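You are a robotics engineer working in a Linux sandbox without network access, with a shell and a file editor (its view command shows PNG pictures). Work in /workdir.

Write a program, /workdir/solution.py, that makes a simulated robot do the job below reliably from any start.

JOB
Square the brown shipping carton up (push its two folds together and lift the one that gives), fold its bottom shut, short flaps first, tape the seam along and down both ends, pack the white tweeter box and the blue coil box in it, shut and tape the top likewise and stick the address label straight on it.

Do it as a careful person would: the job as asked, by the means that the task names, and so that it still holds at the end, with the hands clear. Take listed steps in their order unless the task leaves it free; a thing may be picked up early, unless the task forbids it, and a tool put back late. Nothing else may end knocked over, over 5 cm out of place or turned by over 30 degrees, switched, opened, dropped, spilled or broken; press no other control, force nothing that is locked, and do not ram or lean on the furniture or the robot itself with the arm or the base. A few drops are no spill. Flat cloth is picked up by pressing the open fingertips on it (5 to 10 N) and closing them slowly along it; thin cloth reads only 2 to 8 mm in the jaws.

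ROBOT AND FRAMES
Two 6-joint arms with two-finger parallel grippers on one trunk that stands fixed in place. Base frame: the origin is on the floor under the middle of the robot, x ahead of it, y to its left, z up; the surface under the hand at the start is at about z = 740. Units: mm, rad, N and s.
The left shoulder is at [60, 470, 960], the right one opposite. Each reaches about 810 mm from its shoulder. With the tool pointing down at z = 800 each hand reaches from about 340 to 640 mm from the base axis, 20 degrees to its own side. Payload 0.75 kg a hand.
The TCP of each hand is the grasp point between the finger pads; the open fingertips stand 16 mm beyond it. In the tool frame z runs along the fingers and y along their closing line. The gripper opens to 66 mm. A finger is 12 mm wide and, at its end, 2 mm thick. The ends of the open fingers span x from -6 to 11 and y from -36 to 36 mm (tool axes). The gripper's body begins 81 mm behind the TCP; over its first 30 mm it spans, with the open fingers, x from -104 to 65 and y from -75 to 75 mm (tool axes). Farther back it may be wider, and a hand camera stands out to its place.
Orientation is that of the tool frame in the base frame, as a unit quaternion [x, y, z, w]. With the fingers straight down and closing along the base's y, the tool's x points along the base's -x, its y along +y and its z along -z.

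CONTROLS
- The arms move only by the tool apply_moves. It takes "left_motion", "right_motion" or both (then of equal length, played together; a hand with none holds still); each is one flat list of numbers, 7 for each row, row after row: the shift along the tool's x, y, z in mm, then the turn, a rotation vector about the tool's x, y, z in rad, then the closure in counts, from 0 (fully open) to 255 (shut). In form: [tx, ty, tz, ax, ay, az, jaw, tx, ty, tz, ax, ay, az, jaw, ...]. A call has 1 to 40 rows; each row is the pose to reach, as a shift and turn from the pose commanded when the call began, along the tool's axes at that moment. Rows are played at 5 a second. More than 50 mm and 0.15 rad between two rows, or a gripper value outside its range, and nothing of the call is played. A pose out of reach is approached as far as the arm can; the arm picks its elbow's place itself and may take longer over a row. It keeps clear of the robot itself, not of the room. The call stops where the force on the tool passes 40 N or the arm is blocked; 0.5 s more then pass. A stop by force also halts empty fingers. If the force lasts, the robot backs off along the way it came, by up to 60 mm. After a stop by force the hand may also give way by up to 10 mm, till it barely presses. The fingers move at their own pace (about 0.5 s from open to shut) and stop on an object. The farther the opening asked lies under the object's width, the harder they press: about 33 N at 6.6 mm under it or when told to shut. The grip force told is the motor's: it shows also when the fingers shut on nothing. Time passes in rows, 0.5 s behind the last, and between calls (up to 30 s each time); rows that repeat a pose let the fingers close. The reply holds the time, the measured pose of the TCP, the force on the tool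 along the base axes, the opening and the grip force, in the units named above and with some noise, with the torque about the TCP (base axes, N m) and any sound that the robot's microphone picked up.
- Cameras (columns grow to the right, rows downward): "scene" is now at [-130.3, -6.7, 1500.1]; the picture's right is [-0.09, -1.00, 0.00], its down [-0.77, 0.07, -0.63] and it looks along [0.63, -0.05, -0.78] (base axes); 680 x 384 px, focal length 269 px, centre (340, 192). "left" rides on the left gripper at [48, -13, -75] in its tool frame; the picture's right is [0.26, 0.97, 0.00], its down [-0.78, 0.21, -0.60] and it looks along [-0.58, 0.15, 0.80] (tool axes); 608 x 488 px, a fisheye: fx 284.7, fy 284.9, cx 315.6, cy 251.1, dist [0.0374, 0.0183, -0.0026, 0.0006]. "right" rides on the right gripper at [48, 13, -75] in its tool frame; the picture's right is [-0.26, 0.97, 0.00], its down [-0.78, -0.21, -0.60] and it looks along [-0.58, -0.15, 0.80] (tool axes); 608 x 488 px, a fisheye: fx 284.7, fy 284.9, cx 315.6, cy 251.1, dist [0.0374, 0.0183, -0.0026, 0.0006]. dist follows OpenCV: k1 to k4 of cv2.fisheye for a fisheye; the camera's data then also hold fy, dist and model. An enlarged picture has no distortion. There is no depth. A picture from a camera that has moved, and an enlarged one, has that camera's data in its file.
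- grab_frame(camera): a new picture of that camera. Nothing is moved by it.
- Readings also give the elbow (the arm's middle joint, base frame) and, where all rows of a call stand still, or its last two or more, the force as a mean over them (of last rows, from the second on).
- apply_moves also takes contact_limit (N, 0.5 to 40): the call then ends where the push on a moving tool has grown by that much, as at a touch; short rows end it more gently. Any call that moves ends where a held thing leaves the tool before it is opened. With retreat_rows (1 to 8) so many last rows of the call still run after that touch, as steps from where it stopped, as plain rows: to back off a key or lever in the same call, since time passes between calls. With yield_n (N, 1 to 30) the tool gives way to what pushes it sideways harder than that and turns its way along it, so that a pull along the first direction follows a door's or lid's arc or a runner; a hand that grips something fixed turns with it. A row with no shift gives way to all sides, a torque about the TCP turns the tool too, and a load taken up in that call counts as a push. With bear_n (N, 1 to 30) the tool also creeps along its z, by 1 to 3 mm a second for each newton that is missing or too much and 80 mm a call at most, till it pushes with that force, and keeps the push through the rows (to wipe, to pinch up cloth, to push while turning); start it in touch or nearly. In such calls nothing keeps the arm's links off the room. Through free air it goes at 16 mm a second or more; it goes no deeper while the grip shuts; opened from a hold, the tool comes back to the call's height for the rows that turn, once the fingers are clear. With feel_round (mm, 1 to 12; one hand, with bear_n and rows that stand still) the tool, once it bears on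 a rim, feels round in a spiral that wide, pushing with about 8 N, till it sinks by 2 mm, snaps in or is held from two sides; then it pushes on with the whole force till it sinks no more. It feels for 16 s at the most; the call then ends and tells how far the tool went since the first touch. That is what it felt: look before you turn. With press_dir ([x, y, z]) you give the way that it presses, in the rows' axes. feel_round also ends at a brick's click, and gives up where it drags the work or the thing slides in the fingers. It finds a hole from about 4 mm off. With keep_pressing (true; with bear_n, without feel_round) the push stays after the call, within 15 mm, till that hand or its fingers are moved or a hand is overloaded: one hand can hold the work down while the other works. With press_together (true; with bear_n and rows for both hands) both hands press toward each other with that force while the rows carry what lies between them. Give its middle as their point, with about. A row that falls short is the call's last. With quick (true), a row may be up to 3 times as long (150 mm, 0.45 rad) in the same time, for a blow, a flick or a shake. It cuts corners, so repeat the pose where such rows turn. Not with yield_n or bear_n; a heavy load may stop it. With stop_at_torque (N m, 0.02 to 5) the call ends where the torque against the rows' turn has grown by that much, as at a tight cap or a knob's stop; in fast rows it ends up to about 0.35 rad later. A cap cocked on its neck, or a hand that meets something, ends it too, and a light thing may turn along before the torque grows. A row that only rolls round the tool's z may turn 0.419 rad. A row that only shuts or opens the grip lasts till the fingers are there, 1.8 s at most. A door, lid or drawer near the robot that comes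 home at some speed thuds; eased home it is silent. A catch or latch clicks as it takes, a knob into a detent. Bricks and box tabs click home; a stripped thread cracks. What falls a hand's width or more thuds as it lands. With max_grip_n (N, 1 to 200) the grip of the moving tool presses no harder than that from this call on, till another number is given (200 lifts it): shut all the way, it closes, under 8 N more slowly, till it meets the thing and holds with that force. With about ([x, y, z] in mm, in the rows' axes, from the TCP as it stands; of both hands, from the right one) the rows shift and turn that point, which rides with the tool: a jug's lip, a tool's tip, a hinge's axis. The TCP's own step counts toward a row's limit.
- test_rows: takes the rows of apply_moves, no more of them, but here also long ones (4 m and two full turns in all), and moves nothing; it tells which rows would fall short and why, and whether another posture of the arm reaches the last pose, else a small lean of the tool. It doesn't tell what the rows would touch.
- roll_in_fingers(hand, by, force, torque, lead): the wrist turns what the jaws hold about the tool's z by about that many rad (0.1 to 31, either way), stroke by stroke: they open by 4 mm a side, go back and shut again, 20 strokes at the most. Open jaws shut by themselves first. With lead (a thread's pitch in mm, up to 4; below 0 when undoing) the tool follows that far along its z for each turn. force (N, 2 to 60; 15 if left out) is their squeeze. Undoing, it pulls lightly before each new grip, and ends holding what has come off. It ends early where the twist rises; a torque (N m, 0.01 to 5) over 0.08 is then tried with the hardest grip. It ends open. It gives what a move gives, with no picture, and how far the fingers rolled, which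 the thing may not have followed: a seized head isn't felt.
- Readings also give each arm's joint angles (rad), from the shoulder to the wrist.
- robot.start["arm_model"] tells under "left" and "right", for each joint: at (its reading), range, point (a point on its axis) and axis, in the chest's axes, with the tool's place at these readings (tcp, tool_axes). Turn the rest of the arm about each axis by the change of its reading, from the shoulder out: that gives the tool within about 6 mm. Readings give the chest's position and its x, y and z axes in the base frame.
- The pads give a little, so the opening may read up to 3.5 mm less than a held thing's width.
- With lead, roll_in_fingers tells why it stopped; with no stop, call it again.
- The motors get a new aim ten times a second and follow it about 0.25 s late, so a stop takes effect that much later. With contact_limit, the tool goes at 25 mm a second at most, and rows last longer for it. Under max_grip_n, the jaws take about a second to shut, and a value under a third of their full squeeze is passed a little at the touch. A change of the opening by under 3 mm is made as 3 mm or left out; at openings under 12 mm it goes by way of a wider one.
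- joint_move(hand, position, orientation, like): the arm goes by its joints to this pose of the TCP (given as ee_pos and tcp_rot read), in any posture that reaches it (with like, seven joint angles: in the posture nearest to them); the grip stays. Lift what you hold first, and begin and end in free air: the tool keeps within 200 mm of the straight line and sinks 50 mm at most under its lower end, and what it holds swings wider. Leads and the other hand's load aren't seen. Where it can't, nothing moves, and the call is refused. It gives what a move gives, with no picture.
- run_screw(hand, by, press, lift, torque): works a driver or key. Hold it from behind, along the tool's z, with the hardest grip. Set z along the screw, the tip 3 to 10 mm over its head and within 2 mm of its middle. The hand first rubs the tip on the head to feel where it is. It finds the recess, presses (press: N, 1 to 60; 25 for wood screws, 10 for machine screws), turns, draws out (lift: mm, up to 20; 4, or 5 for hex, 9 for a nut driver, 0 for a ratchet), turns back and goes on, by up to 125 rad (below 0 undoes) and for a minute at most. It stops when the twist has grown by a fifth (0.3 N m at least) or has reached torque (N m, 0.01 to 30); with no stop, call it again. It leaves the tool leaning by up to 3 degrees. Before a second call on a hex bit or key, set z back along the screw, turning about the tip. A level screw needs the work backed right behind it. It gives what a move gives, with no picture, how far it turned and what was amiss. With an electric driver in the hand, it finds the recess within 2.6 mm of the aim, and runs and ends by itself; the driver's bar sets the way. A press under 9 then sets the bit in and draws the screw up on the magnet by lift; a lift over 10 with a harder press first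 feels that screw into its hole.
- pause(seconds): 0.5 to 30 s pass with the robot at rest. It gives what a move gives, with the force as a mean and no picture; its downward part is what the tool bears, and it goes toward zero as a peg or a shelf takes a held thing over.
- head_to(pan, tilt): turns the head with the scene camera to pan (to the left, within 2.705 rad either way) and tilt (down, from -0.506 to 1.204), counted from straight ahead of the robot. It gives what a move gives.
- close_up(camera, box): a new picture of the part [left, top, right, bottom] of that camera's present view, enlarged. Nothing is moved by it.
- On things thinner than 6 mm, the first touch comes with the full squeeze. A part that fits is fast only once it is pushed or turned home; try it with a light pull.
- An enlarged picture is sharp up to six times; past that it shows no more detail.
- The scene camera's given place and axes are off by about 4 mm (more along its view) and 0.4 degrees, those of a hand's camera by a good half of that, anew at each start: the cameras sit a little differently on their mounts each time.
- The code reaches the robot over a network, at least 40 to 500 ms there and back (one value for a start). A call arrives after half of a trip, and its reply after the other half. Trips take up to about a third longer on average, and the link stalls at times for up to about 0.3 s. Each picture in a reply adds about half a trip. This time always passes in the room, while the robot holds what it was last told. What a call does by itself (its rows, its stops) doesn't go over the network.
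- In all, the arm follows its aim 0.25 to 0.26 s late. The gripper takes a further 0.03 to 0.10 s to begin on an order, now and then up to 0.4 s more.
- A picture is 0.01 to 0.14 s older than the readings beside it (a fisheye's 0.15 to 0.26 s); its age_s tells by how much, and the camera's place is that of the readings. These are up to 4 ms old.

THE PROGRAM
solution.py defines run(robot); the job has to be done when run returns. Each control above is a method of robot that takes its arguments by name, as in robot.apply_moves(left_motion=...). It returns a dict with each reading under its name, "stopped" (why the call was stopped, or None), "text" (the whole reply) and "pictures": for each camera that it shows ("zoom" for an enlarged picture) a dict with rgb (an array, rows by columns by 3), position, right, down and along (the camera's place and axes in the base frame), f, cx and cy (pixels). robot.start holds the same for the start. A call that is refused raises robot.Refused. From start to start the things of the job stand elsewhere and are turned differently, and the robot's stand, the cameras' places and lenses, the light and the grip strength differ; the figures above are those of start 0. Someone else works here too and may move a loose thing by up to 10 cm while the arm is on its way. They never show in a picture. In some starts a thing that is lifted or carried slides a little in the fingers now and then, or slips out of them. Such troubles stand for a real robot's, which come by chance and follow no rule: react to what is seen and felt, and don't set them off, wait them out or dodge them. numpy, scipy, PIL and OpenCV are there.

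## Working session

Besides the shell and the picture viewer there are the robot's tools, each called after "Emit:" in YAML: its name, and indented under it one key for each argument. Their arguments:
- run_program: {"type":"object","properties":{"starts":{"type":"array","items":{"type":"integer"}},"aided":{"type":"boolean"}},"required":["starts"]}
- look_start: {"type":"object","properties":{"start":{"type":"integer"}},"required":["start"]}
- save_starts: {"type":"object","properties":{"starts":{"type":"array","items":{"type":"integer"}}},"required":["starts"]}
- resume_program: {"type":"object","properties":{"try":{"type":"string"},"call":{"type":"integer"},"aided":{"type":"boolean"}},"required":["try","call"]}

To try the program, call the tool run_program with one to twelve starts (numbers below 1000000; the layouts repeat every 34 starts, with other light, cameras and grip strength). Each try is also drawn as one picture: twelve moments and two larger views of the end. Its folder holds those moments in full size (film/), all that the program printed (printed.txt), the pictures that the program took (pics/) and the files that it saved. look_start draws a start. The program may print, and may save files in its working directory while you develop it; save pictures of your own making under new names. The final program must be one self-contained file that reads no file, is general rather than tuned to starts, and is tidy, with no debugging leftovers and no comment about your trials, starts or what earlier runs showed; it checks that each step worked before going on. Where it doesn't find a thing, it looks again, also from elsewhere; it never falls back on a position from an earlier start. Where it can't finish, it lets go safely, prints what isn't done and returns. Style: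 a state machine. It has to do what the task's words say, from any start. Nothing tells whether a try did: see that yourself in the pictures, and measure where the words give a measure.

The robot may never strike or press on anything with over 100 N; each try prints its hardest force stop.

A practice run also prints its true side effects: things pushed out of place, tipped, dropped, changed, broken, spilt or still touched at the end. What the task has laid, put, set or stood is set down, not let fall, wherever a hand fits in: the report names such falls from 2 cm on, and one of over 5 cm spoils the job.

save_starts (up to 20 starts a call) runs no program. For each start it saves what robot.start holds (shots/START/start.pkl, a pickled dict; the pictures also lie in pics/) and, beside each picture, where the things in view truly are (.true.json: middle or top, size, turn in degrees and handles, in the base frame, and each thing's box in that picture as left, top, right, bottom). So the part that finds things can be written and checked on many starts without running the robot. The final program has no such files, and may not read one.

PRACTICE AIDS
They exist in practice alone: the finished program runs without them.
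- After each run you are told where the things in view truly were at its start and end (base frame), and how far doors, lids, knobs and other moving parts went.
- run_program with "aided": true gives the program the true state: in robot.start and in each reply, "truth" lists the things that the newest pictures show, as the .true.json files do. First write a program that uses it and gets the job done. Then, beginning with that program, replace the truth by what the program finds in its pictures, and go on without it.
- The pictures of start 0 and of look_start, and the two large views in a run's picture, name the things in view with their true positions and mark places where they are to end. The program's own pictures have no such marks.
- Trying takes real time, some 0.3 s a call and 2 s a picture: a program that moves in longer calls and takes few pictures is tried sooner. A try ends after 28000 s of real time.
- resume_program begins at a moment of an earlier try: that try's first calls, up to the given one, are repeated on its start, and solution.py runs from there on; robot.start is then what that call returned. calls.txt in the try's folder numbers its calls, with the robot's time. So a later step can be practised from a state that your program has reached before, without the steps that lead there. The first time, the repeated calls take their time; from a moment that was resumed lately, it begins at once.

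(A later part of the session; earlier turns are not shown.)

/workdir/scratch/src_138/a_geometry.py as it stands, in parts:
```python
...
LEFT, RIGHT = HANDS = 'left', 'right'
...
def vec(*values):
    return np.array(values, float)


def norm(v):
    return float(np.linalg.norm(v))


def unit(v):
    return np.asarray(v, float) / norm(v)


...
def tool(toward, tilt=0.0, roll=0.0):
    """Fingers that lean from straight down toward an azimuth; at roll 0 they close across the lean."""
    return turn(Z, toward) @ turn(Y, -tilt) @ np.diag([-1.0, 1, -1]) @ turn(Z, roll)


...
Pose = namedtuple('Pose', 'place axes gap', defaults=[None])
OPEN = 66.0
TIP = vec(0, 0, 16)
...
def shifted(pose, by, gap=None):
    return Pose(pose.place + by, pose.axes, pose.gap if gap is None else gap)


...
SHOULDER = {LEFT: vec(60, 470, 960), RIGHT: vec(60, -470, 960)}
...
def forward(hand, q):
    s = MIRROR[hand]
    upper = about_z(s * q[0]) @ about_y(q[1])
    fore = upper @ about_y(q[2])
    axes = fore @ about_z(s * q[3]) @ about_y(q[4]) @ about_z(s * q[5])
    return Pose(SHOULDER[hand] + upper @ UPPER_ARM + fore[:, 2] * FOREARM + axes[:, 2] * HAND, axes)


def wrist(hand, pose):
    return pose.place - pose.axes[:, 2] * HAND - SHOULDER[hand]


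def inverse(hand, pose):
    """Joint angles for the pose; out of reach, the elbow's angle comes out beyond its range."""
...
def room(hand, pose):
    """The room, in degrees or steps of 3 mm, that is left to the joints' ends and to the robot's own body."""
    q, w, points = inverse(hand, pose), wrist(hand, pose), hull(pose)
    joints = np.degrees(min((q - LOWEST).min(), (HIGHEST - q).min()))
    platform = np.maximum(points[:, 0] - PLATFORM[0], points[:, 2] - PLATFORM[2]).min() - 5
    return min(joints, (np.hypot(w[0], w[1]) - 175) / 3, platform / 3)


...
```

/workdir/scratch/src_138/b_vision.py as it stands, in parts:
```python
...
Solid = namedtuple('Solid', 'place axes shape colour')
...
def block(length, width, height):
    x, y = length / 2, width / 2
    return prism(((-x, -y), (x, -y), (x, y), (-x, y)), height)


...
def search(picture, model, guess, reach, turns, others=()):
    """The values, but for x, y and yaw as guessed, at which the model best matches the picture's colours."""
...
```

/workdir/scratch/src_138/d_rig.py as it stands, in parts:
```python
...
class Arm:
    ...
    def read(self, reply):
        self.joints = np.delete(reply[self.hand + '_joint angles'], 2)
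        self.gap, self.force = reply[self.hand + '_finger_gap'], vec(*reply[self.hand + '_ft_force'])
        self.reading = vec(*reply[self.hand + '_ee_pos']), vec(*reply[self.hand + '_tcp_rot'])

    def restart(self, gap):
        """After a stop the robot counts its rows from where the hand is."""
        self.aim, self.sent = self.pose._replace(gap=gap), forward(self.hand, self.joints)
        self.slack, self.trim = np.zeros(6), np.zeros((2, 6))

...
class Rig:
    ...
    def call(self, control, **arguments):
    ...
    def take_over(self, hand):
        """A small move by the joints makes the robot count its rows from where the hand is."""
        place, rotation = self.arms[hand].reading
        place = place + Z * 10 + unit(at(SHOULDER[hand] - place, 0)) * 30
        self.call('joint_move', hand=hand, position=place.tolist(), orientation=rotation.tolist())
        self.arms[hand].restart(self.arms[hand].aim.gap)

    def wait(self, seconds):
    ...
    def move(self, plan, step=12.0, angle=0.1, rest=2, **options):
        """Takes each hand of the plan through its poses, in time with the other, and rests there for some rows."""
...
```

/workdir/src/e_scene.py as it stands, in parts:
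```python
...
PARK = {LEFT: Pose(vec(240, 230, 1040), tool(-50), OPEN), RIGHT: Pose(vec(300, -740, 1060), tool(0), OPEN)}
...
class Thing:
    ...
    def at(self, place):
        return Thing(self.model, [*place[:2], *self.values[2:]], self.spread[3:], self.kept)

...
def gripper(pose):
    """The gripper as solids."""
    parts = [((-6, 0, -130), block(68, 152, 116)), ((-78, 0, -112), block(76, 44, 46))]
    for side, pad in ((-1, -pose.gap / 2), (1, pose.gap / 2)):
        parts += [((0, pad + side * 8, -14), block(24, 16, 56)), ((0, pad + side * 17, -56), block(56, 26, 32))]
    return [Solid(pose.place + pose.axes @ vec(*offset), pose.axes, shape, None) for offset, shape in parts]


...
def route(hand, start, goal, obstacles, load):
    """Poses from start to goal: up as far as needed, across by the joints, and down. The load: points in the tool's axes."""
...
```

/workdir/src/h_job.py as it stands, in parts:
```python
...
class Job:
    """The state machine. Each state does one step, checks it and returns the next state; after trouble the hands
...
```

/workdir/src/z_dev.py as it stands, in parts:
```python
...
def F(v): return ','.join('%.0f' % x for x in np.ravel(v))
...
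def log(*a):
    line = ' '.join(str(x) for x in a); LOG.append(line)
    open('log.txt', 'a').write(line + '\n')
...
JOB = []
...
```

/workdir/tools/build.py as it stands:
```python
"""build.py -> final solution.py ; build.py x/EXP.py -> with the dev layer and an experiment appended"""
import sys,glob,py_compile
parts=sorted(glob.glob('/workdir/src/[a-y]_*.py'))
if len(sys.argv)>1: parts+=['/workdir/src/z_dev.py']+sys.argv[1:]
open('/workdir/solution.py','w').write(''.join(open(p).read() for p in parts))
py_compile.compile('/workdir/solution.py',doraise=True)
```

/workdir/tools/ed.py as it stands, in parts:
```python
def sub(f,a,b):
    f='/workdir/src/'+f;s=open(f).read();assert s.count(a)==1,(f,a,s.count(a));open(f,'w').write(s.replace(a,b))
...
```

```bash
cd /workdir; cat > tools/trail.py <<'E'
import re,glob,sys
for r in sorted(sum((glob.glob('/workdir/runs/%s*'%a) for a in sys.argv[1:]),[])):
    L=open(r+'/log.txt').read().split('\n'); out=[]
    for i,l in enumerate(L):
        if l.startswith('STATE tape'):
            g=[x for x in L[i+1:i+14] if x.startswith('  gun')]
            if len(g)<6: out.append('LOST'); continue
            v=[list(map(int,re.search(r' in (\S+)',x)[1].split(','))) for x in g]
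            z=[int(re.search(r' at (\S+)',x)[1].split(',')[2]) for x in g]
            nxt=[x for x in L[i+1:] if x.startswith('STATE')][:3]
            bad=len(nxt)>1 and nxt[0].split()[1].startswith('check_tape') and any('m ' in x for x in L[i:i+1]) 
            pr=open(r+'/printed.txt').read()
            bad='check_tape%s %s | check_tape: the tape'%(l.split()[1][4:],nxt[0].split()[2]) in pr if nxt else False
            out.append('%d/%d/%d%s'%(v[3][1]-v[2][1],v[4][1]-v[2][1],z[3]-z[2],'!!' if bad else ''))
    print(r[-12:],' '.join(out))
E
python3 tools/trail.py 142_ 150_
```

```text
142_start283 21/4/-15 35/1/-21 28/2/-21 26/2/-18
142_start288 28/-4/-20 30/3/-17 26/7/-22 34/4/-20
142_start289 24/2/-19 24/0/-18 26/4/-21 25/2/-21
142_start290 17/-17/-20!! 16/-14/-15!! 20/-18/-20 14/-14/-15!! 16/-18/-18!! 19/-15/-19!! 16/-20/-19!! 14/-27/-19 25/-25/-21 24/-15/-21
142_start291 21/-2/-21 27/3/-19 27/3/-19 29/2/-18
142_start292 21/3/-20 21/-12/-17 25/5/-20 23/7/-19
142_start293 19/1/-21 25/8/-20 27/0/-24 22/3/-18
142_start294 19/-9/-19 22/2/-17 22/5/-19 22/4/-18
142_start295 19/0/-20 20/6/-20 25/7/-17 28/13/-19
142_start296 15/-2/-19 24/2/-16 27/11/-20 32/9/-17
142_start297 LOST
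142_start298 23/3/-20 26/0/-21 26/3/-22 20/1/-20
150_start299 20/-2/-16 27/-3/-21!! 9/1/-17 23/3/-17 24/3/-20!! 17/-1/-21
150_start300 25/-10/-19 31/-12/-20 23/-3/-18 25/1/-17
150_start301 25/-13/-20 21/-6/-21 27/0/-21 28/-20/-21
150_start302 24/0/-17 27/1/-14 29/6/-21 21/5/-19
150_start303 23/2/-18 34/0/-19!! 20/3/-17 35/7/-19!! 13/1/-18 18/1/-20
150_start304 19/0/-18 25/2/-19 22/7/-22 24/10/-20
150_start305 23/-25/-21 25/-20/-20 34/-19/-22 31/-12/-22
150_start306 23/-2/-19 22/3/-18 22/7/-20 22/9/-20
150_start307 22/-3/-19 18/0/-18 26/-3/-24 19/1/-20
150_start308 16/-23/-19 25/3/-21 26/1/-21!! 8/-3/-21 15/-1/-20
150_start309 22/2/-18 25/5/-20 12/3/-19
150_start310 15/0/-20 19/-2/-16
```

```bash
cd /workdir; cat runs/150_start306/printed.txt | cut -c1-900; grep -n "STATE pack2" runs/150_start306/log.txt | head -3; awk '/STATE pack2/{f=1} f{print} /STATE fold_short2/{exit}' runs/150_start306/log.txt | cut -c1-150 | head -90
```

```text
survey 0 | make_room 61 | lay_out 84 | push_open 99 | raise_fold 134 | overbend 136 | stand_up 158 | fold_short 185 | fold_long 201 | hold_flaps 220 | take_gun 245 | tape 258 | check_tape 283 | hold_flaps 286 | take_gun 361 | tape 374 | check_tape 399 | lay_over 402 | stand_up2 428 | pack2 458 | pack2 496 | pack: the blue box has slipped
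pack2 518 | pack: the right hand is held up on its way
pack2 534 | pack: the right hand is held up on its way
pack2 550 | pack: the right hand is held up on its way
pack2 566 | pack: the right hand is held up on its way
pack2 582 | pack: the right hand is held up on its way
pack2 598 | fold_short2 617 | fold_long2 675 | hold_flaps2 695 | take_gun2 721 | tape2 734 | check_tape2 759 | hold_flaps2 762 | take_gun2 836 | tape2 849 | check_tape2 874 | take_label2 877 | lay_label2 890 | press_label2 912 | tidy_up2 941 | The job is done.
calls 955
282:STATE pack2 458 t=0
317:STATE pack2 496 t=1133
335:STATE pack2 518 t=1186
STATE pack2 458 t=0
  see 459 carton 342,-290,-90,-1,-0,-0,-12,90 0.98/183 lw=89 C 268,-290,792 y90 t90 I 345,-290,748
  see 460 tray 376,101,87 0.81/44 
  see 461 white 373,56,-95 1.00/42 
  see 462 blue 378,146,89 1.00/44 
  see 463 tray 376,101,87 0.83/45 
  m 464 l 379,194,830 lag -1,-3,-0 g27 F0,-1,6
  see 466 tray 373,101,87 0.86/71 
  m 467 l 378,194,765 lag 0,-3,0 g27 F4,-1,5
  m 468 l 376,195,764 lag -2,-2,-2 g27 F12,-7,-7
  m 469 l 377,196,764 lag -1,-1,-1 g27 F10,-5,-8
  m 470 l 376,197,764 lag -2,-0,-1 g27 F10,-6,-9
  m 471 l 376,195,753 lag -2,-2,1 g27 F1,-1,6
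  m 472 l 375,195,745 lag -3,-2,0 g27 F-2,2,5
  m 473 l 376,193,745 lag -3,-4,1 g6 F-7,4,7
  m 474 l 340,120,746 lag 2,3,1 g6 F-9,13,5
  m 475 l 341,120,746 lag 2,2,2 g17 F-2,2,-1
  m 476 l 339,118,831 lag 0,1,1 g17 F-0,0,-10
  m 477 l 241,230,1025 lag 1,0,1 g17 F8,-11,3
  see 478 tray 342,27,88 0.91/69 
  see 479 white 341,-17,-94 1.00/41 
  see 480 blue 344,72,90 0.98/43 
  see 481 white 341,-17,-94 1.00/41 
  m 483 r 340,-16,851 lag -1,1,3 g66 F2,4,5
  see 485 white 341,-17,-94 0.97/70 
  m 486 r 340,-16,808 lag -1,1,3 g66 F2,4,4
  m 487 r 335,-13,804 lag -6,4,-1 g66 F-0,-2,5
  m 488 r 336,-18,803 lag -5,-1,-2 g66 F-8,-16,3
  m 489 r 340,-17,804 lag 0,-0,-1 g66 F-5,-8,2
  m 490 r 341,-19,773 lag 1,-2,-0 g66 F1,5,5
  m 491 r 342,-20,772 lag 1,-3,-1 g55 F-6,-9,5
  m 493 r 363,-292,794 lag 2,-2,2 g55 F3,2,6
  m 494 r 363,-292,771 lag 2,-2,2 g55 F-0,-1,5
  m 495 r 363,-293,771 lag 1,-3,2 g66 F-2,-3,-1
  m 496 r 362,-290,983 lag 0,-0,5 g66 F1,-1,-10
STATE pack2 496 t=1133
  see 497 carton 341,-290,-90,-0,-1,-0,-12,90 0.97/182 bb=90 bt=-10 bw=91 fb=90 lb=90 lw=89 rb=90 rw=89 C 268,-291,792 y90 t90 I 345,-290,748
  see 498 tray 342,27,88 0.97/73 
  see 499 blue 344,72,91 0.98/43 
  see 500 blue 344,72,91 0.98/43 
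  m 501 r 343,69,839 lag -1,-3,-1 g66 F-10,-28,-1
  see 503 blue 344,72,90 1.00/87 
  m 504 r 343,71,797 lag -1,-1,0 g66 F3,7,5
  m 505 r 342,72,764 lag -2,-0,-1 g66 F3,8,4
  m 506 r 341,69,760 lag -3,-3,-5 g49 F-2,-4,4
  ! 507 stopped in row 6 (right hand): the held thing left the tool; the commanded pose is now the measured one
  m 507 r 341,72,838 lag 0,0,0 g38 F-12,-28,-0
  m 509 r 362,-281,829 lag 0,9,-3 g0 F1,1,7
  m 510 r 361,-276,826 lag -0,5,-4 g12 F-6,-6,4
  m 511 r 348,-280,884 lag 0,2,-3 g12 F0,-0,-11
  m 512 l 243,227,1015 lag 3,-3,-9 g17 F-7,11,-6
  m 515 r 304,-739,1028 lag 4,1,-16 g12 F-7,10,-6
  m 517 r 298,-739,1049 lag -2,1,5 g12 F-9,11,-8
STATE pack2 518 t=1186
  see 519 carton 339,-290,-89,-0,-1,-1,-12,90 0.97/193 bb=90 bt=-10 bw=91 fb=90 lb=90 lw=89 rw=89 C 266,-291,792 y91 t90 I 343,-290,748
  see 520 tray 342,27,88 1.00/75 
  see 521 blue 342,72,90 1.00/44 
  see 522 blue 341,72,90 0.98/43 
  m 524 r 341,71,824 lag -1,-0,-16 g66 F-8,-22,1
  m 526 r 333,80,856 lag -9,8,16 g66 F-10,-28,-2
  m 528 r 334,80,857 lag -7,8,17 g66 F-10,-27,-2
  m 530 l 240,231,1019 lag 0,0,-5 g17 F-8,9,-6
  m 533 r 302,-743,1032 lag 2,-3,-12 g66 F12,-11,4
STATE pack2 534 t=1228
  see 535 carton 339,-290,-89,-0,-1,-1,-12,90 0.98/192 bb=90 bt=-10 bw=91 fb=90 lb=90 lw=89 rw=89 C 266,-291,792 y91 t90 I 343,-290,748
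  see 536 tray 342,27,88 1.00/75 
  see 537 blue 342,72,90 0.98/43 
  see 538 blue 342,72,90 0.98/43 
  m 540 r 341,70,820 lag -1,-1,-20 g66 F-10,-28,1
  m 542 r 331,82,858 lag -10,10,18 g66 F-10,-29,-2
  m 544 r 332,80,857 lag -10,8,17 g66 F-10,-28,-2
  m 546 l 240,231,1019 lag 0,1,-5 g17 F-6,9,-4
  m 549 r 306,-741,1033 lag 6,-2,-11 g66 F7,-8,2
STATE pack2 550 t=1271
  see 551 carton 339,-290,-89,-0,-1,-1,-12,90 0.98/196 bb=90 bt=-10 bw=91 fb=90 lb=90 lw=89 rw=89 C 266,-291,792 y91 t90 I 343,-290,748
  see 552 tray 342,27,88 1.00/75 
  see 553 blue 342,72,90 0.98/43 
  see 554 blue 341,72,90 0.98/43 
  m 556 r 341,70,822 lag -1,-1,-18 g66 F-6,-16,2
  m 558 r 331,81,859 lag -11,9,19 g66 F-9,-26,-2
  m 560 r 332,81,859 lag -10,9,19 g66 F-11,-29,-2
  m 562 l 240,230,1020 lag 0,-0,-4 g17 F-7,10,-6
  m 565 r 301,-740,1033 lag 1,-1,-11 g66 F11,-11,4
STATE pack2 566 t=1314
  see 567 carton 339,-290,-89,-0,-1,-1,-12,90 0.98/191 bb=90 bt=-10 bw=91 fb=90 lb=90 lw=89 rw=89 C 266,-291,792 y91 t90 I 343,-290,748
  see 568 tray 342,27,88 1.00/76 
  see 569 blue 342,72,90 0.98/43 
  see 570 blue 342,72,90 0.98/43 
  m 572 r 338,72,823 lag -3,1,-17 g66 F-11,-29,1
  m 574 r 328,83,863 lag -13,11,23 g66 F-10,-28,-3
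```

```bash
cd /workdir; grep -n "def travel" -A48 src/e_scene.py; grep -n "def reach_for" -A40 src/e_scene.py; grep -n "def packing" -A16 src/g_planner.py;  grep -n "def tray_near" -A22 src/g_planner.py
```

```text
113:    def travel(self, hand, goal, load=TIP, **options):
114-        """Takes a hand through free air to the goal; after a stop it goes on slowly."""
115-        arm, other = self.rig.arms[hand], self.rig.arms[HANDS[hand == LEFT]]
116-        for step in (40, 15, 15):
117-            arm.trim[:] = 0
118-            way = functools.partial(route, hand, obstacles=[TABLE_TOP, *self.obstacles(), *gripper(other.aim)], load=load)
119-            try:
120-                path = way(arm.aim, goal)
121-            except Trouble:
122-                aside = PARK[hand]._replace(gap=arm.aim.gap)
123-                path = way(arm.aim, aside) + way(aside, goal)
124-            with contextlib.suppress(Stopped):
125-                self.rig.move({hand: path}, step, 0.13, **options)
126-                if norm(arm.lag) < 15:
127-                    arm.play += arm.shortfall()[0] * [[0.08], [0.2]]
128-                    return
129-                self.rig.take_over(hand)
130-        raise Trouble(f'the {hand} hand is held up on its way')
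131-
132-    def park(self, *hands):
133-        for hand in hands:
134-            arm = self.rig.arms[hand]
135-            if norm(arm.aim.place - PARK[hand].place) > 1:
136-                self.travel(hand, PARK[hand]._replace(gap=arm.aim.gap))
137-
138-    def table_edge(self):
139-        """The strip where the table's front edge shows; it may be as brown as the card."""
140-        return Solid(vec(self.front - 21, WORKPLACE[1], TABLE - 1), np.eye(3), block(48, 1400, 1), 'card')
141-
142-    def in_front(self, thing):
143-        """What may hide the thing, or be taken for it."""
144-        return ([ROBOT_BODY, self.table_edge()] + [solid for other in self.things.values() if other is not thing for solid in other.solids]
145-                + [solid for arm in self.rig.arms.values() for solid in gripper(arm.pose._replace(gap=arm.gap))])
146-
147-    def match(self, thing, pictures, reach):
148-        """The thing's best fit: at its last place, or where its colours show near there."""
149-        others = self.in_front(thing)
150-        guesses = thing.values, search(pictures[0], thing.model, thing.values, reach, range(-30, 31, 6), others)
151-        fits = [fit(lambda values: (thing.model(values), pictures), guess, thing.spread, others) for guess in guesses]
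152-        return max(fits, key=lambda found: found.count * found.share)
153-
154-    def glance(self, name, *cameras, reach=110):
155-        """Looks at a thing with the hands where they are; tells whether it was seen."""
156-        thing = self.things[name]
157-        found = self.match(thing, [self.rig.look(camera, thing.corners) for camera in cameras], reach)
158-        if found.sure:
159-            thing.update(found.values)
160-        return found.sure
161-
221:    def reach_for(self, name, planner):
222-        """Takes the hands to the start of the plan for a thing, and follows the thing if it is moved meanwhile."""
223-        thing, hidden = self.locate(name), False
224-        for _ in range(4):
225-            plan, before = planner(thing.values), thing.values
226-            for hand, poses in plan.items():
227-                self.travel(hand, poses[0], rest=4)
228-            if not (self.glance(name, SCENE, *plan) or self.glance(name, SCENE) or hidden):
229-                self.park(*self.free_hands)
230-                thing = self.locate(name)
231-                hidden = apart(thing.values, before) < 12       # it is in its place, so it was only hidden by the hands
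232-            elif apart(thing.values, before) < 12:
233-                return offset(plan, dict.fromkeys(plan, at(thing.values - before, 0)))
234-        raise Trouble(f'the {name} does not stay in its place')
235-
236-    def survey(self):
237-        """Finds the job's things and the table's edges."""
238-        self.seek('blue', Thing(functools.partial(box, 'blue'), (WORKPLACE[0] - 80, 0, 0)))
239-        self.seek('white', Thing(functools.partial(box, 'white'), self.things['blue'].values))
240-        self.seek(PARTS_TRAY, Thing(tray, (self.things['blue'].values + self.things['white'].values) / 2))
241-        self.seek(CARTON, Thing(flat_carton, (*WORKPLACE[:2], 0)))
242-        self.face_carton()
243-        self.seek(TAPE_GUN, Thing(resting_gun, self.things[CARTON].place * vec(1, 1, 0) - Y * 320))
244-        self.seek(FEEDER, Thing(feeder, self.things[PARTS_TRAY].place * vec(1, 1, 0) + X * 150), turns=80)
245-        self.find_edges()
246-
247-    def face_carton(self):
248-        """The flat carton's outline is the same either way round; the slots between its flaps tell the way."""
249-        carton = self.things[CARTON]
250-        picture = self.rig.look(SCENE, carton.corners)
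251-        grid = np.stack(np.meshgrid(np.arange(-60.0, 61), np.r_[-115:-65:4, 65:115:4], [12.0], indexing='ij'), -1)
252-        pixels = project(picture, carton.place + grid.reshape(-1, 3) @ turn(Z, carton.yaw).T)
253-        light = sample(picture, 'light', pixels).reshape(grid.shape[:2]).mean(1)
254-        if light[85:106].min() - light[70:].mean() < light[15:36].min() - light[:51].mean():
255-            carton.values[2] += 180
256-        carton.values[2] = wrap(carton.yaw + 90) - 90
257-
258-    def find_edges(self):
259-        """How far the table's top shows toward the robot and to the left, and how far the things reach back."""
260-        half, cell = 130, 5
261-        plain = from_above(self.rig.look(SCENE), 'white', WORKPLACE, half, cell) > 0.5
138:    def packing(self, name, values, carton, floor):
139-        options = itertools.product((20, 15), (90, -90))
140-        return self.suit(functools.partial(pack_plan, name, values, carton, floor), options, CARTON, PARTS_TRAY, *BOXES)
141-
142-    def peeling(self, values, swing, roll, *solids):
143-        """The way to take the label, clear of these solids in place of the carton."""
144-        def rating(plan):
145-            return min(self.spare(plan, FEEDER, CARTON), clearance(swept(plan), [ROBOT_BODY, *solids]) / 2)
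146-
147-        return best((peel_plan(values, swing, roll, tilt) for tilt in (55, 47, 40)), rating)
148-
149-    def stands(self, carton):
150-        """The room for the standing carton; it may overhang the table a little."""
151-        return min(self.free(body(carton), CARTON), (carton[0] - self.scene.front - 35) / 2)
152-
153-    def tray_room(self, start, goal):
154-        def ratings():
262:    def tray_near(self, start, carton):
263-        """The nearest spot for the tray at which the right hand can take the boxes that are left."""
264-        def ratings(goal):
265-            for name in set(BOXES) & set(self.scene.things):
266-                rating, plan = self.packing(name, self.scene.things[name].values + goal - start, carton, TABLE)
267-                yield min(rating, clearance(swept(part(plan, 0, 4)), body(carton)) / 2)
268-            if goal is not start:
269-                yield self.tray_room(start, goal)
270-
271-        spots = nearest([start + vec(x, y, 0) for y in range(-240, 100, 15) for x in (0, -20, -40)], start)
272-        return choose([start, *spots], lambda goal: least(ratings(goal)) + 3 * (goal is start), 'take the boxes', 5)
```

```bash
cd /workdir; sed -n 120,175p src/z_dev.py; cat x/full.py; grep -n "^PARK" -A3 src/*.py; grep -n "^def forward" -A14 src/a_geometry.py; grep -n "^def tool" -A8 src/*.py; grep -ln "joint_move" x/*.py scratch/*.py old/*.py 2>/dev/null | head
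```

```text
        self.shift(hand, way * d); return d
    Rig.advance = adv; Scene.measure = lambda s, hand, held, m: held; G['save'] = lambda *a: None
    for k, v in DEV.get('mock', {}).items(): setattr(Job, k, v)
_wrapped = []
def run(robot):
    open('log.txt', 'w')
    if not _wrapped: _wrapped.extend(_wrap(k) for k in states())
    if (type(robot).__name__ == 'Mock'): mock_up(robot)
    if DEV.get('marks') and not (type(robot).__name__ == 'Mock'):
        def miss(m):
            j = load(robot, '/workdir/runs/' + m + '.pkl')
            return sum(norm(j.arms[h].reading[0] - robot.start[h + '_ee_pos']) for h in HANDS)
        m = min(DEV['marks'], key=miss); DEV.update(resume=m, **DEV['marks'][m]); print(m, 'miss %.1f' % miss(m))
    if DEV['resume'] and not (type(robot).__name__ == 'Mock'):
        job = load(robot, '/workdir/runs/' + DEV['resume'] + '.pkl'); job.entered -= 1
        for arm in job.arms.values():
            arm.read(robot.start)
            if not hasattr(arm, 'play'): arm.play, arm.trim = vec((0.12, 1.1, 0.38, 0.1, 0.2, 0.18), (0, -0.5, -0.1, 0, -0.1, 0)), np.zeros((2, 6))
        if not hasattr(job.rig, 'casts'): job.rig.casts = {c: colour_cast({'rgb': cv2.imread('/workdir/runs/%s/pics/000_%s.png' % (DEV['resume'].split('/')[0], c))[:, :, ::-1].copy()}) for c in (SCENE, *HANDS)}
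        if not hasattr(job, 'stroked'):
            job.stroked, job.way_down = False, None
            for k, t in job.things.items():
                t.kept = 4 if getattr(t.model, 'func', 0) is lying_carton else 3
                if getattr(t.model, 'func', 0) is standing_carton: t.values, t.spread = np.delete(t.values, 3), np.delete(t.spread, 3)
                if t.model is shut_carton: t.values, t.spread = t.values[:3], t.spread[:3]
            if job.gun_home is None: job.gun_home = job.things[TAPE_GUN].values.copy()
            if job.held_gun: job.way_down = gun_plan(job.gun_home)[RIGHT][::-1]
        for t in job.things.values():
            if getattr(t.model, 'func', 0) is standing_carton and len(t.values) == 7: t.values, t.spread = np.r_[t.values, 90], np.r_[t.spread, 5]
        job.aside = getattr(job, 'aside', 0)
        state = getattr(job, DEV['state'] or job.entering)
    else: job = Job(robot); state = job.survey
    JOB[:] = [job]
    job.first = getattr(job, 'entered', 0) + 1
    if DEV['patch']: DEV['patch'](job)
    try: job.run(state)
    except Halt: pass
    print('calls', job.rig.calls)
DEV.update(tries=9)
src/e_scene.py:9:PARK = {LEFT: Pose(vec(240, 230, 1040), tool(-50), OPEN), RIGHT: Pose(vec(300, -740, 1060), tool(0), OPEN)}
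src/e_scene.py-10-OVERHEAD = {LEFT: Pose(vec(310, -40, 1020), tool(-60, 50, 180), OPEN), RIGHT: Pose(vec(380, -400, 1060), tool(20, 45, 180), OPEN)}
src/e_scene.py-11-# Place, azimuth, tilt and roll of varied postures in which the hand cameras see the table.
src/e_scene.py-12-POSTURES = {LEFT: [(250, 70, 940, -80, 40, 0), (360, 40, 950, -120, 40, 0), (290, 60, 920, -40, 40, 180),
165:def forward(hand, q):
166-    s = MIRROR[hand]
167-    upper = about_z(s * q[0]) @ about_y(q[1])
168-    fore = upper @ about_y(q[2])
169-    axes = fore @ about_z(s * q[3]) @ about_y(q[4]) @ about_z(s * q[5])
170-    return Pose(SHOULDER[hand] + upper @ UPPER_ARM + fore[:, 2] * FOREARM + axes[:, 2] * HAND, axes)
171-
172-
173-def wrist(hand, pose):
174-    return pose.place - pose.axes[:, 2] * HAND - SHOULDER[hand]
175-
176-
177-def inverse(hand, pose):
178-    """Joint angles for the pose; out of reach, the elbow's angle comes out beyond its range."""
179-    s, w = MIRROR[hand], wrist(hand, pose)
src/a_geometry.py:88:def tool(toward, tilt=0.0, roll=0.0):
src/a_geometry.py-89-    """Fingers that lean from straight down toward an azimuth; at roll 0 they close across the lean."""
src/a_geometry.py-90-    return turn(Z, toward) @ turn(Y, -tilt) @ np.diag([-1.0, 1, -1]) @ turn(Z, roll)
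src/a_geometry.py-91-
src/a_geometry.py-92-
src/a_geometry.py-93-def flush(toward, tilt, wall):
src/a_geometry.py-94-    """A leaning tool, rolled so that the edges of its fingertips lie along the wall with the normal `wall`."""
src/a_geometry.py-95-    axes = tool(toward, tilt)
src/a_geometry.py-96-    edge = unit(np.cross(axes[:, 2], wall))
scratch/solution_138.py
```

```bash
cd /workdir; cat > x/t.py <<'E'
def run(robot):
    open('log.txt', 'w'); job = Job(robot); JOB[:] = [job]; job.entering = ''
    rig, arm = job.rig, job.arms[RIGHT]
    A, B = Pose(vec(340, 60, 1000), tool(90, 20, 90), OPEN), PARK[RIGHT]
    for h in HANDS: rig.take_over(h)
    rig.move({LEFT: [PARK[LEFT]]}, 40, 0.13)
    def go(p):
        rig.move({RIGHT: [Pose(vec(400, -350, 1060), tool(45, 10, 45), OPEN), p]}, 40, 0.13, rest=4); return F(arm.lag)
    def take(mode):
        place, rot = arm.reading
        place = place + Z * 10 + unit(at(SHOULDER[RIGHT] - place, 0)) * 30
        before = arm.joints.copy()
        r = rig.call('joint_move', hand=RIGHT, position=place.tolist(), orientation=rot.tolist())
        if mode == 0: print(r['text'][:200].replace('\n', ' / '))
        from scipy.spatial.transform import Rotation as RR
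        asked = Pose(place, RR.from_quat(rot).as_matrix())
        print('asked-measured', F(place - arm.reading[0]), np.round(np.degrees(inverse(RIGHT, asked) - arm.joints), 1).tolist(), 'fk-read', F(forward(RIGHT, arm.joints).place - arm.reading[0]))
        arm.restart(OPEN)
        if mode == 1: arm.sent = asked
    print('start', go(B), go(A), go(B))
    for mode in (0, 1):
        take(mode); print(mode, 'at park', go(A), go(B), go(A))
        take(mode); print(mode, 'at tray', go(B), go(A), go(B))
E
python3 tools/build.py x/t.py
```

```text
(no output)
```

Emit:
run_program:
  starts: [306]
  aided: true

```text
start 306: the program ran to its end; ended at 95 s after 22 calls; force stops 0; side effects: none; picture: runs/151_start306/film.png
truly, at the start (base frame, mm): brown shipping carton middle [392.0, -290.0, 742.0], turned -74.0 degrees; white tweeter box middle [376.0, -77.0, 769.0], turned 86.0 degrees; brown shipping carton inside top [350.0, -303.0, 818.0], turned -74.0 degrees; blue coil box middle [380.0, 13.0, 765.0], turned 90.0 degrees; address label middle [518.0, 11.0, 815.0], turned -98.0 degrees; orange parts tray middle [378.0, -32.0, 746.0], turned 88.0 degrees; brown shipping carton left bottom flap middle [301.0, -280.0, 748.0], turned to 0.0 degrees (shut 90.0, open 0.0); brown shipping carton front bottom flap middle [307.0, -315.0, 742.0], turned to 0.0 degrees (shut 90.0, open 0.0); brown shipping carton left wall middle [383.0, -257.0, 748.0], turned to 2.0 degrees (shut 90.0, open 0.0); brown shipping carton back bottom flap middle [348.0, -459.0, 751.0], turned to 0.0 degrees (shut 90.0, open 0.0); label feeder middle [544.0, 8.0, 777.0], turned -98.0 degrees; brown shipping carton back wall middle [434.0, -434.0,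 751.0], turned to 178.0 degrees (shut 90.0, open 0.0); brown shipping carton left top flap middle [464.0, -233.0, 748.0], turned to 0.0 degrees (shut 90.0, open 0.0); brown shipping carton front top flap middle [478.0, -266.0, 742.0], turned to 0.0 degrees (shut 90.0, open 0.0); brown shipping carton back top flap middle [519.0, -410.0, 751.0], turned to 0.0 degrees (shut 90.0, open 0.0); red tape gun middle [435.0, -660.0, 769.0], turned 0.0 degrees
truly, at the end (base frame, mm): brown shipping carton middle [392.0, -290.0, 742.0], turned -74.0 degrees; white tweeter box middle [376.0, -77.0, 769.0], turned 86.0 degrees; brown shipping carton inside top [350.0, -303.0, 818.0], turned -74.0 degrees; blue coil box middle [380.0, 13.0, 765.0], turned 90.0 degrees; address label middle [518.0, 11.0, 815.0], turned -98.0 degrees; red tape gun middle [435.0, -660.0, 769.0], turned 0.0 degrees; brown shipping carton right bottom flap middle [362.0, -492.0, 744.0], turned to -0.0 degrees (shut 90.0, open 0.0); brown shipping carton back bottom flap middle [348.0, -459.0, 751.0], turned to 0.0 degrees (shut 90.0, open 0.0); orange parts tray middle [378.0, -32.0, 746.0], turned 88.0 degrees; lid middle [-130.0, -730.0, 973.0], turned 90.0 degrees; brown shipping carton back wall middle [434.0, -434.0, 751.0], turned to 178.0 degrees (shut 90.0, open 0.0)
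truly, parts that move: brown shipping carton left bottom flap turns from 90 (shut) to 0 (open) degrees: 0 at the start, 0 to 0 on the way, 0 at the end; brown shipping carton front bottom flap turns from 90 (shut) to 0 (open) degrees: 0 at the start, 0 to 0 on the way, 0 at the end; brown shipping carton left wall turns from 90 (shut) to 0 (open) degrees: 2 at the start, 2 to 2 on the way, 2 at the end; brown shipping carton back bottom flap turns from 90 (shut) to 0 (open) degrees: 0 at the start, 0 to 0 on the way, 0 at the end; brown shipping carton back wall turns from 90 (shut) to 0 (open) degrees: 178 at the start, 178 to 178 on the way, 178 at the end; brown shipping carton left top flap turns from 90 (shut) to 0 (open) degrees: 0 at the start, 0 to 0 on the way, 0 at the end; brown shipping carton front top flap turns from 90 (shut) to 0 (open) degrees: 0 at the start, 0 to 0 on the way, 0 at the end; brown shipping carton back top flap turns from 90 (shut) to 0 (open) degrees: 0 at the start, 0 to 0 on the way, 0 at the end
start -5,-2,-4 -3,-3,-4 -4,-1,-3
clock: 21.8 / left_ee_pos: [237.5, 234.7, 1050.4] / left_tcp_rot: [0.423, 0.906, -0.01, 0.012] / left_ft_force: [4.4, -5.9, 0.2] / left_moment: [-0.02, -0.09, 0.03] / left_finger_gap: 66.1 / left_grasp_force: 0.1
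asked-measured -3,4,10 [-0.0, -2.0, 0.4, 0.1, 0.1, 0.0] fk-read -0,-0,0
0 at park -1,2,-16 -4,3,3 -3,3,-16
clock: 40.4 / left_ee_pos: [237.1, 235.4, 1051.5] / left_tcp_rot: [0.423, 0.906, -0.01, 0.014] / left_ft_force: [2.2, -3.6, -0.7] / left_moment: [-0.05, -0.06, 0.03] / left_finger_gap: 66.1 / left_grasp_force: 0.
asked-measured 0,-2,28 [-0.2, -3.0, 0.6, 0.1, -0.4, -0.3] fk-read -0,0,1
0 at tray -2,-6,-15 -0,-4,18 -1,-5,-14
asked-measured -3,3,10 [-0.0, -2.0, 0.2, -0.0, 0.2, 0.0] fk-read -0,0,-1
1 at park -1,-1,-11 -1,-0,-7 0,-2,-12
asked-measured 0,-1,27 [-0.2, -2.9, 0.3, 0.1, -0.2, -0.2] fk-read -1,1,0
1 at tray 1,-0,-7 -1,0,-13 -1,1,-6
```

```bash
cd /workdir; cp -r src scratch/src_150; grep -n "^def matrix" -A4 src/a_geometry.py; grep -n "^def rotvec" -A4 src/a_geometry.py; grep -n "^import\|^from" src/*.py | grep -v z_dev; grep -n "take_over\|\.reading\|\.play\|\.trim" src/[a-h]*.py; grep -n "joint_move" -A8 tools/mock*.py | head -30
```

```text
52:def matrix(rotvec):
53-    return cv2.Rodrigues(np.asarray(rotvec, float))[0]
54-
55-
56-def rotvec(rotation):
56:def rotvec(rotation):
57-    return Rotation.from_matrix(rotation).as_rotvec()
58-
59-
60-def turn(axis, angle):
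src/a_geometry.py:7:import collections
src/a_geometry.py:8:import contextlib
src/a_geometry.py:9:import functools
src/a_geometry.py:10:import itertools
src/a_geometry.py:11:import re
src/a_geometry.py:12:from collections import namedtuple
src/a_geometry.py:14:import cv2
src/a_geometry.py:15:import numpy as np
src/a_geometry.py:16:from scipy.ndimage import map_coordinates
src/a_geometry.py:17:from scipy.spatial.transform import Rotation
src/d_rig.py:29:        self.play = vec((0.12, 1.1, 0.38, 0.1, 0.2, 0.18), (0, -0.5, -0.1, 0, -0.1, 0))     # friction and sag
src/d_rig.py:36:        self.reading = vec(*reply[self.hand + '_ee_pos']), vec(*reply[self.hand + '_tcp_rot'])
src/d_rig.py:41:        self.slack, self.trim = np.zeros(6), np.zeros((2, 6))
src/d_rig.py:69:        friction, sag = self.play + self.trim + np.outer((0.2, -0.3), SHOULDER_LIFT) * far
src/d_rig.py:98:    def take_over(self, hand):
src/d_rig.py:100:        place, rotation = self.arms[hand].reading
src/d_rig.py:176:                arm.trim += 0.4 * change
src/e_scene.py:117:            arm.trim[:] = 0
src/e_scene.py:127:                    arm.play += arm.shortfall()[0] * [[0.08], [0.2]]
src/e_scene.py:129:                self.rig.take_over(hand)
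src/h_job.py:83:                self.rig.take_over(hand)
src/h_job.py:186:            self.rig.take_over(hand)
19:    def joint_move(s,**k): return s.out()
20-    def pause(s,**k): return s.out()
21-    head_to=pause
22-    def grab_frame(s,**k): s.pics+=1;return s.out()
23-    def close_up(s,**k): r=s.grab_frame();r['pictures']={'zoom':r['pictures']['scene']};return r
24-os.chdir('/workdir/scratch')
25-for n in (sys.argv[1:] if sys.argv[1]!='all' else range(34)):
26-    m=Mock(int(n));G['run'](m);print('mock',n,'calls',m.n,'rows',m.rows,'pics',m.pics)
```

```bash
cd /workdir/tools; python3 - <<'E'
from ed import *
sub(D,'''        """A small move by the joints makes the robot count its rows from where the hand is."""
        place, rotation = self.arms[hand].reading
        place = place + Z * 10 + unit(at(SHOULDER[hand] - place, 0)) * 30
        self.call('joint_move', hand=hand, position=place.tolist(), orientation=rotation.tolist())
        self.arms[hand].restart(self.arms[hand].aim.gap)
''','''        """A small move by the joints makes the robot count its rows from a known pose: the one asked for."""
        arm = self.arms[hand]
        here = forward(hand, arm.joints)
        asked = shifted(here, Z * 10 + unit(at(SHOULDER[hand] - here.place, 0)) * 30)
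        self.call('joint_move', hand=hand, position=asked.place.tolist(), orientation=Rotation.from_matrix(asked.axes).as_quat().tolist())
        arm.restart(arm.aim.gap)
        arm.sent = asked
''')
sub(D,'''        self.reading = vec(*reply[self.hand + '_ee_pos']), vec(*reply[self.hand + '_tcp_rot'])
''','')
sub('z_dev.py',"j.arms[h].reading[0]","forward(h, j.arms[h].joints).place")
E
cd ..; sed -n 1,19p tools/mock.py | cut -c1-220; cat > x/t.py <<'E'
def run(robot):
    open('log.txt', 'w'); job = Job(robot); JOB[:] = [job]; job.entering = ''
    rig = job.rig; rng = np.random.default_rng(int(abs(robot.start['left_ee_pos'][0]) * 10)); rows = []
    for h in HANDS: rig.take_over(h)
    for h in HANDS: rig.move({h: [PARK[h]]}, 40, 0.13)
    for h in HANDS:
        arm, n = job.arms[h], 0
        other = job.arms[HANDS[h == LEFT]]
        while n < 26:
            y = rng.uniform(-650, 60) if h == RIGHT else rng.uniform(-250, 250)
            p = Pose(vec(rng.uniform(250, 460), y, rng.uniform(900, 1080)), tool(rng.uniform(-40, 100) * (1 if h == RIGHT else -1), rng.uniform(0, 60), rng.choice([0, 90, -90, 180])), OPEN)
            if room(h, p) < 5: continue
            try: path = route(h, arm.aim, p, obstacles=[Solid(vec(400, 0, 700), np.eye(3), block(600, 2000, 320), None), *gripper(other.aim)], load=TIP)
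            except Trouble: continue
            try: rig.move({h: path}, 40, 0.13, rest=4)
            except Trouble as e: print(e); rig.take_over(h); continue
            n += 1
            far = (norm(wrist(h, p)[:2]) - 450) / 100
            rows.append((h, far, arm.slack.copy(), np.degrees(inverse(h, arm.sent) - arm.joints), arm.joints.copy(), arm.lag))
        rig.move({h: route(h, arm.aim, PARK[h], obstacles=[*gripper(other.aim)], load=TIP)}, 40, 0.13)
    pickle.dump(rows, open('tour.pkl', 'wb'))
E
python3 tools/build.py x/t.py
```

```text
"""kinematic dry run of solution.py: python3 tools/mock.py START..."""
import sys,pickle,runpy,json,os,glob,numpy as np
from scipy.spatial.transform import Rotation as Rot
G=runpy.run_path('/workdir/solution.py');forward,inverse,Pose,HANDS=[G[k] for k in ('forward','inverse','Pose','HANDS')]
class Mock:
    mock=True
    class Refused(Exception): pass
    def __init__(s,n):
        s.number=n;s.start=pickle.load(open(f'/workdir/shots/{n}/start.pkl','rb'));s.st=dict(s.start);s.n=0;s.rows=0;s.pics=0;s.st['stopped']=None
    def out(s): s.n+=1;return dict(s.st)
    def apply_moves(s,**k):
        for h in HANDS:
            if h+'_motion' in k:
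                r=np.array(k[h+'_motion']).reshape(-1,7);P=forward(h,np.delete(s.st[h+'_joint angles'],2));x=r[-1]
                assert len(r)<=40 and (r[:,6]>=0).all() and (r[:,6]<=255).all()
                assert np.linalg.norm(np.diff(np.vstack([[0]*3,r[:,:3]]),axis=0),axis=1).max()<50
                s.st[h+'_joint angles']=list(np.insert(inverse(h,Pose(P.place+P.axes@x[:3],P.axes@Rot.from_rotvec(x[3:6]).as_matrix())),2,0));s.st[h+'_finger_gap']=66*(1-x[6]/255)
        s.rows+=len(r);return s.out()
    def joint_move(s,**k): return s.out()
```

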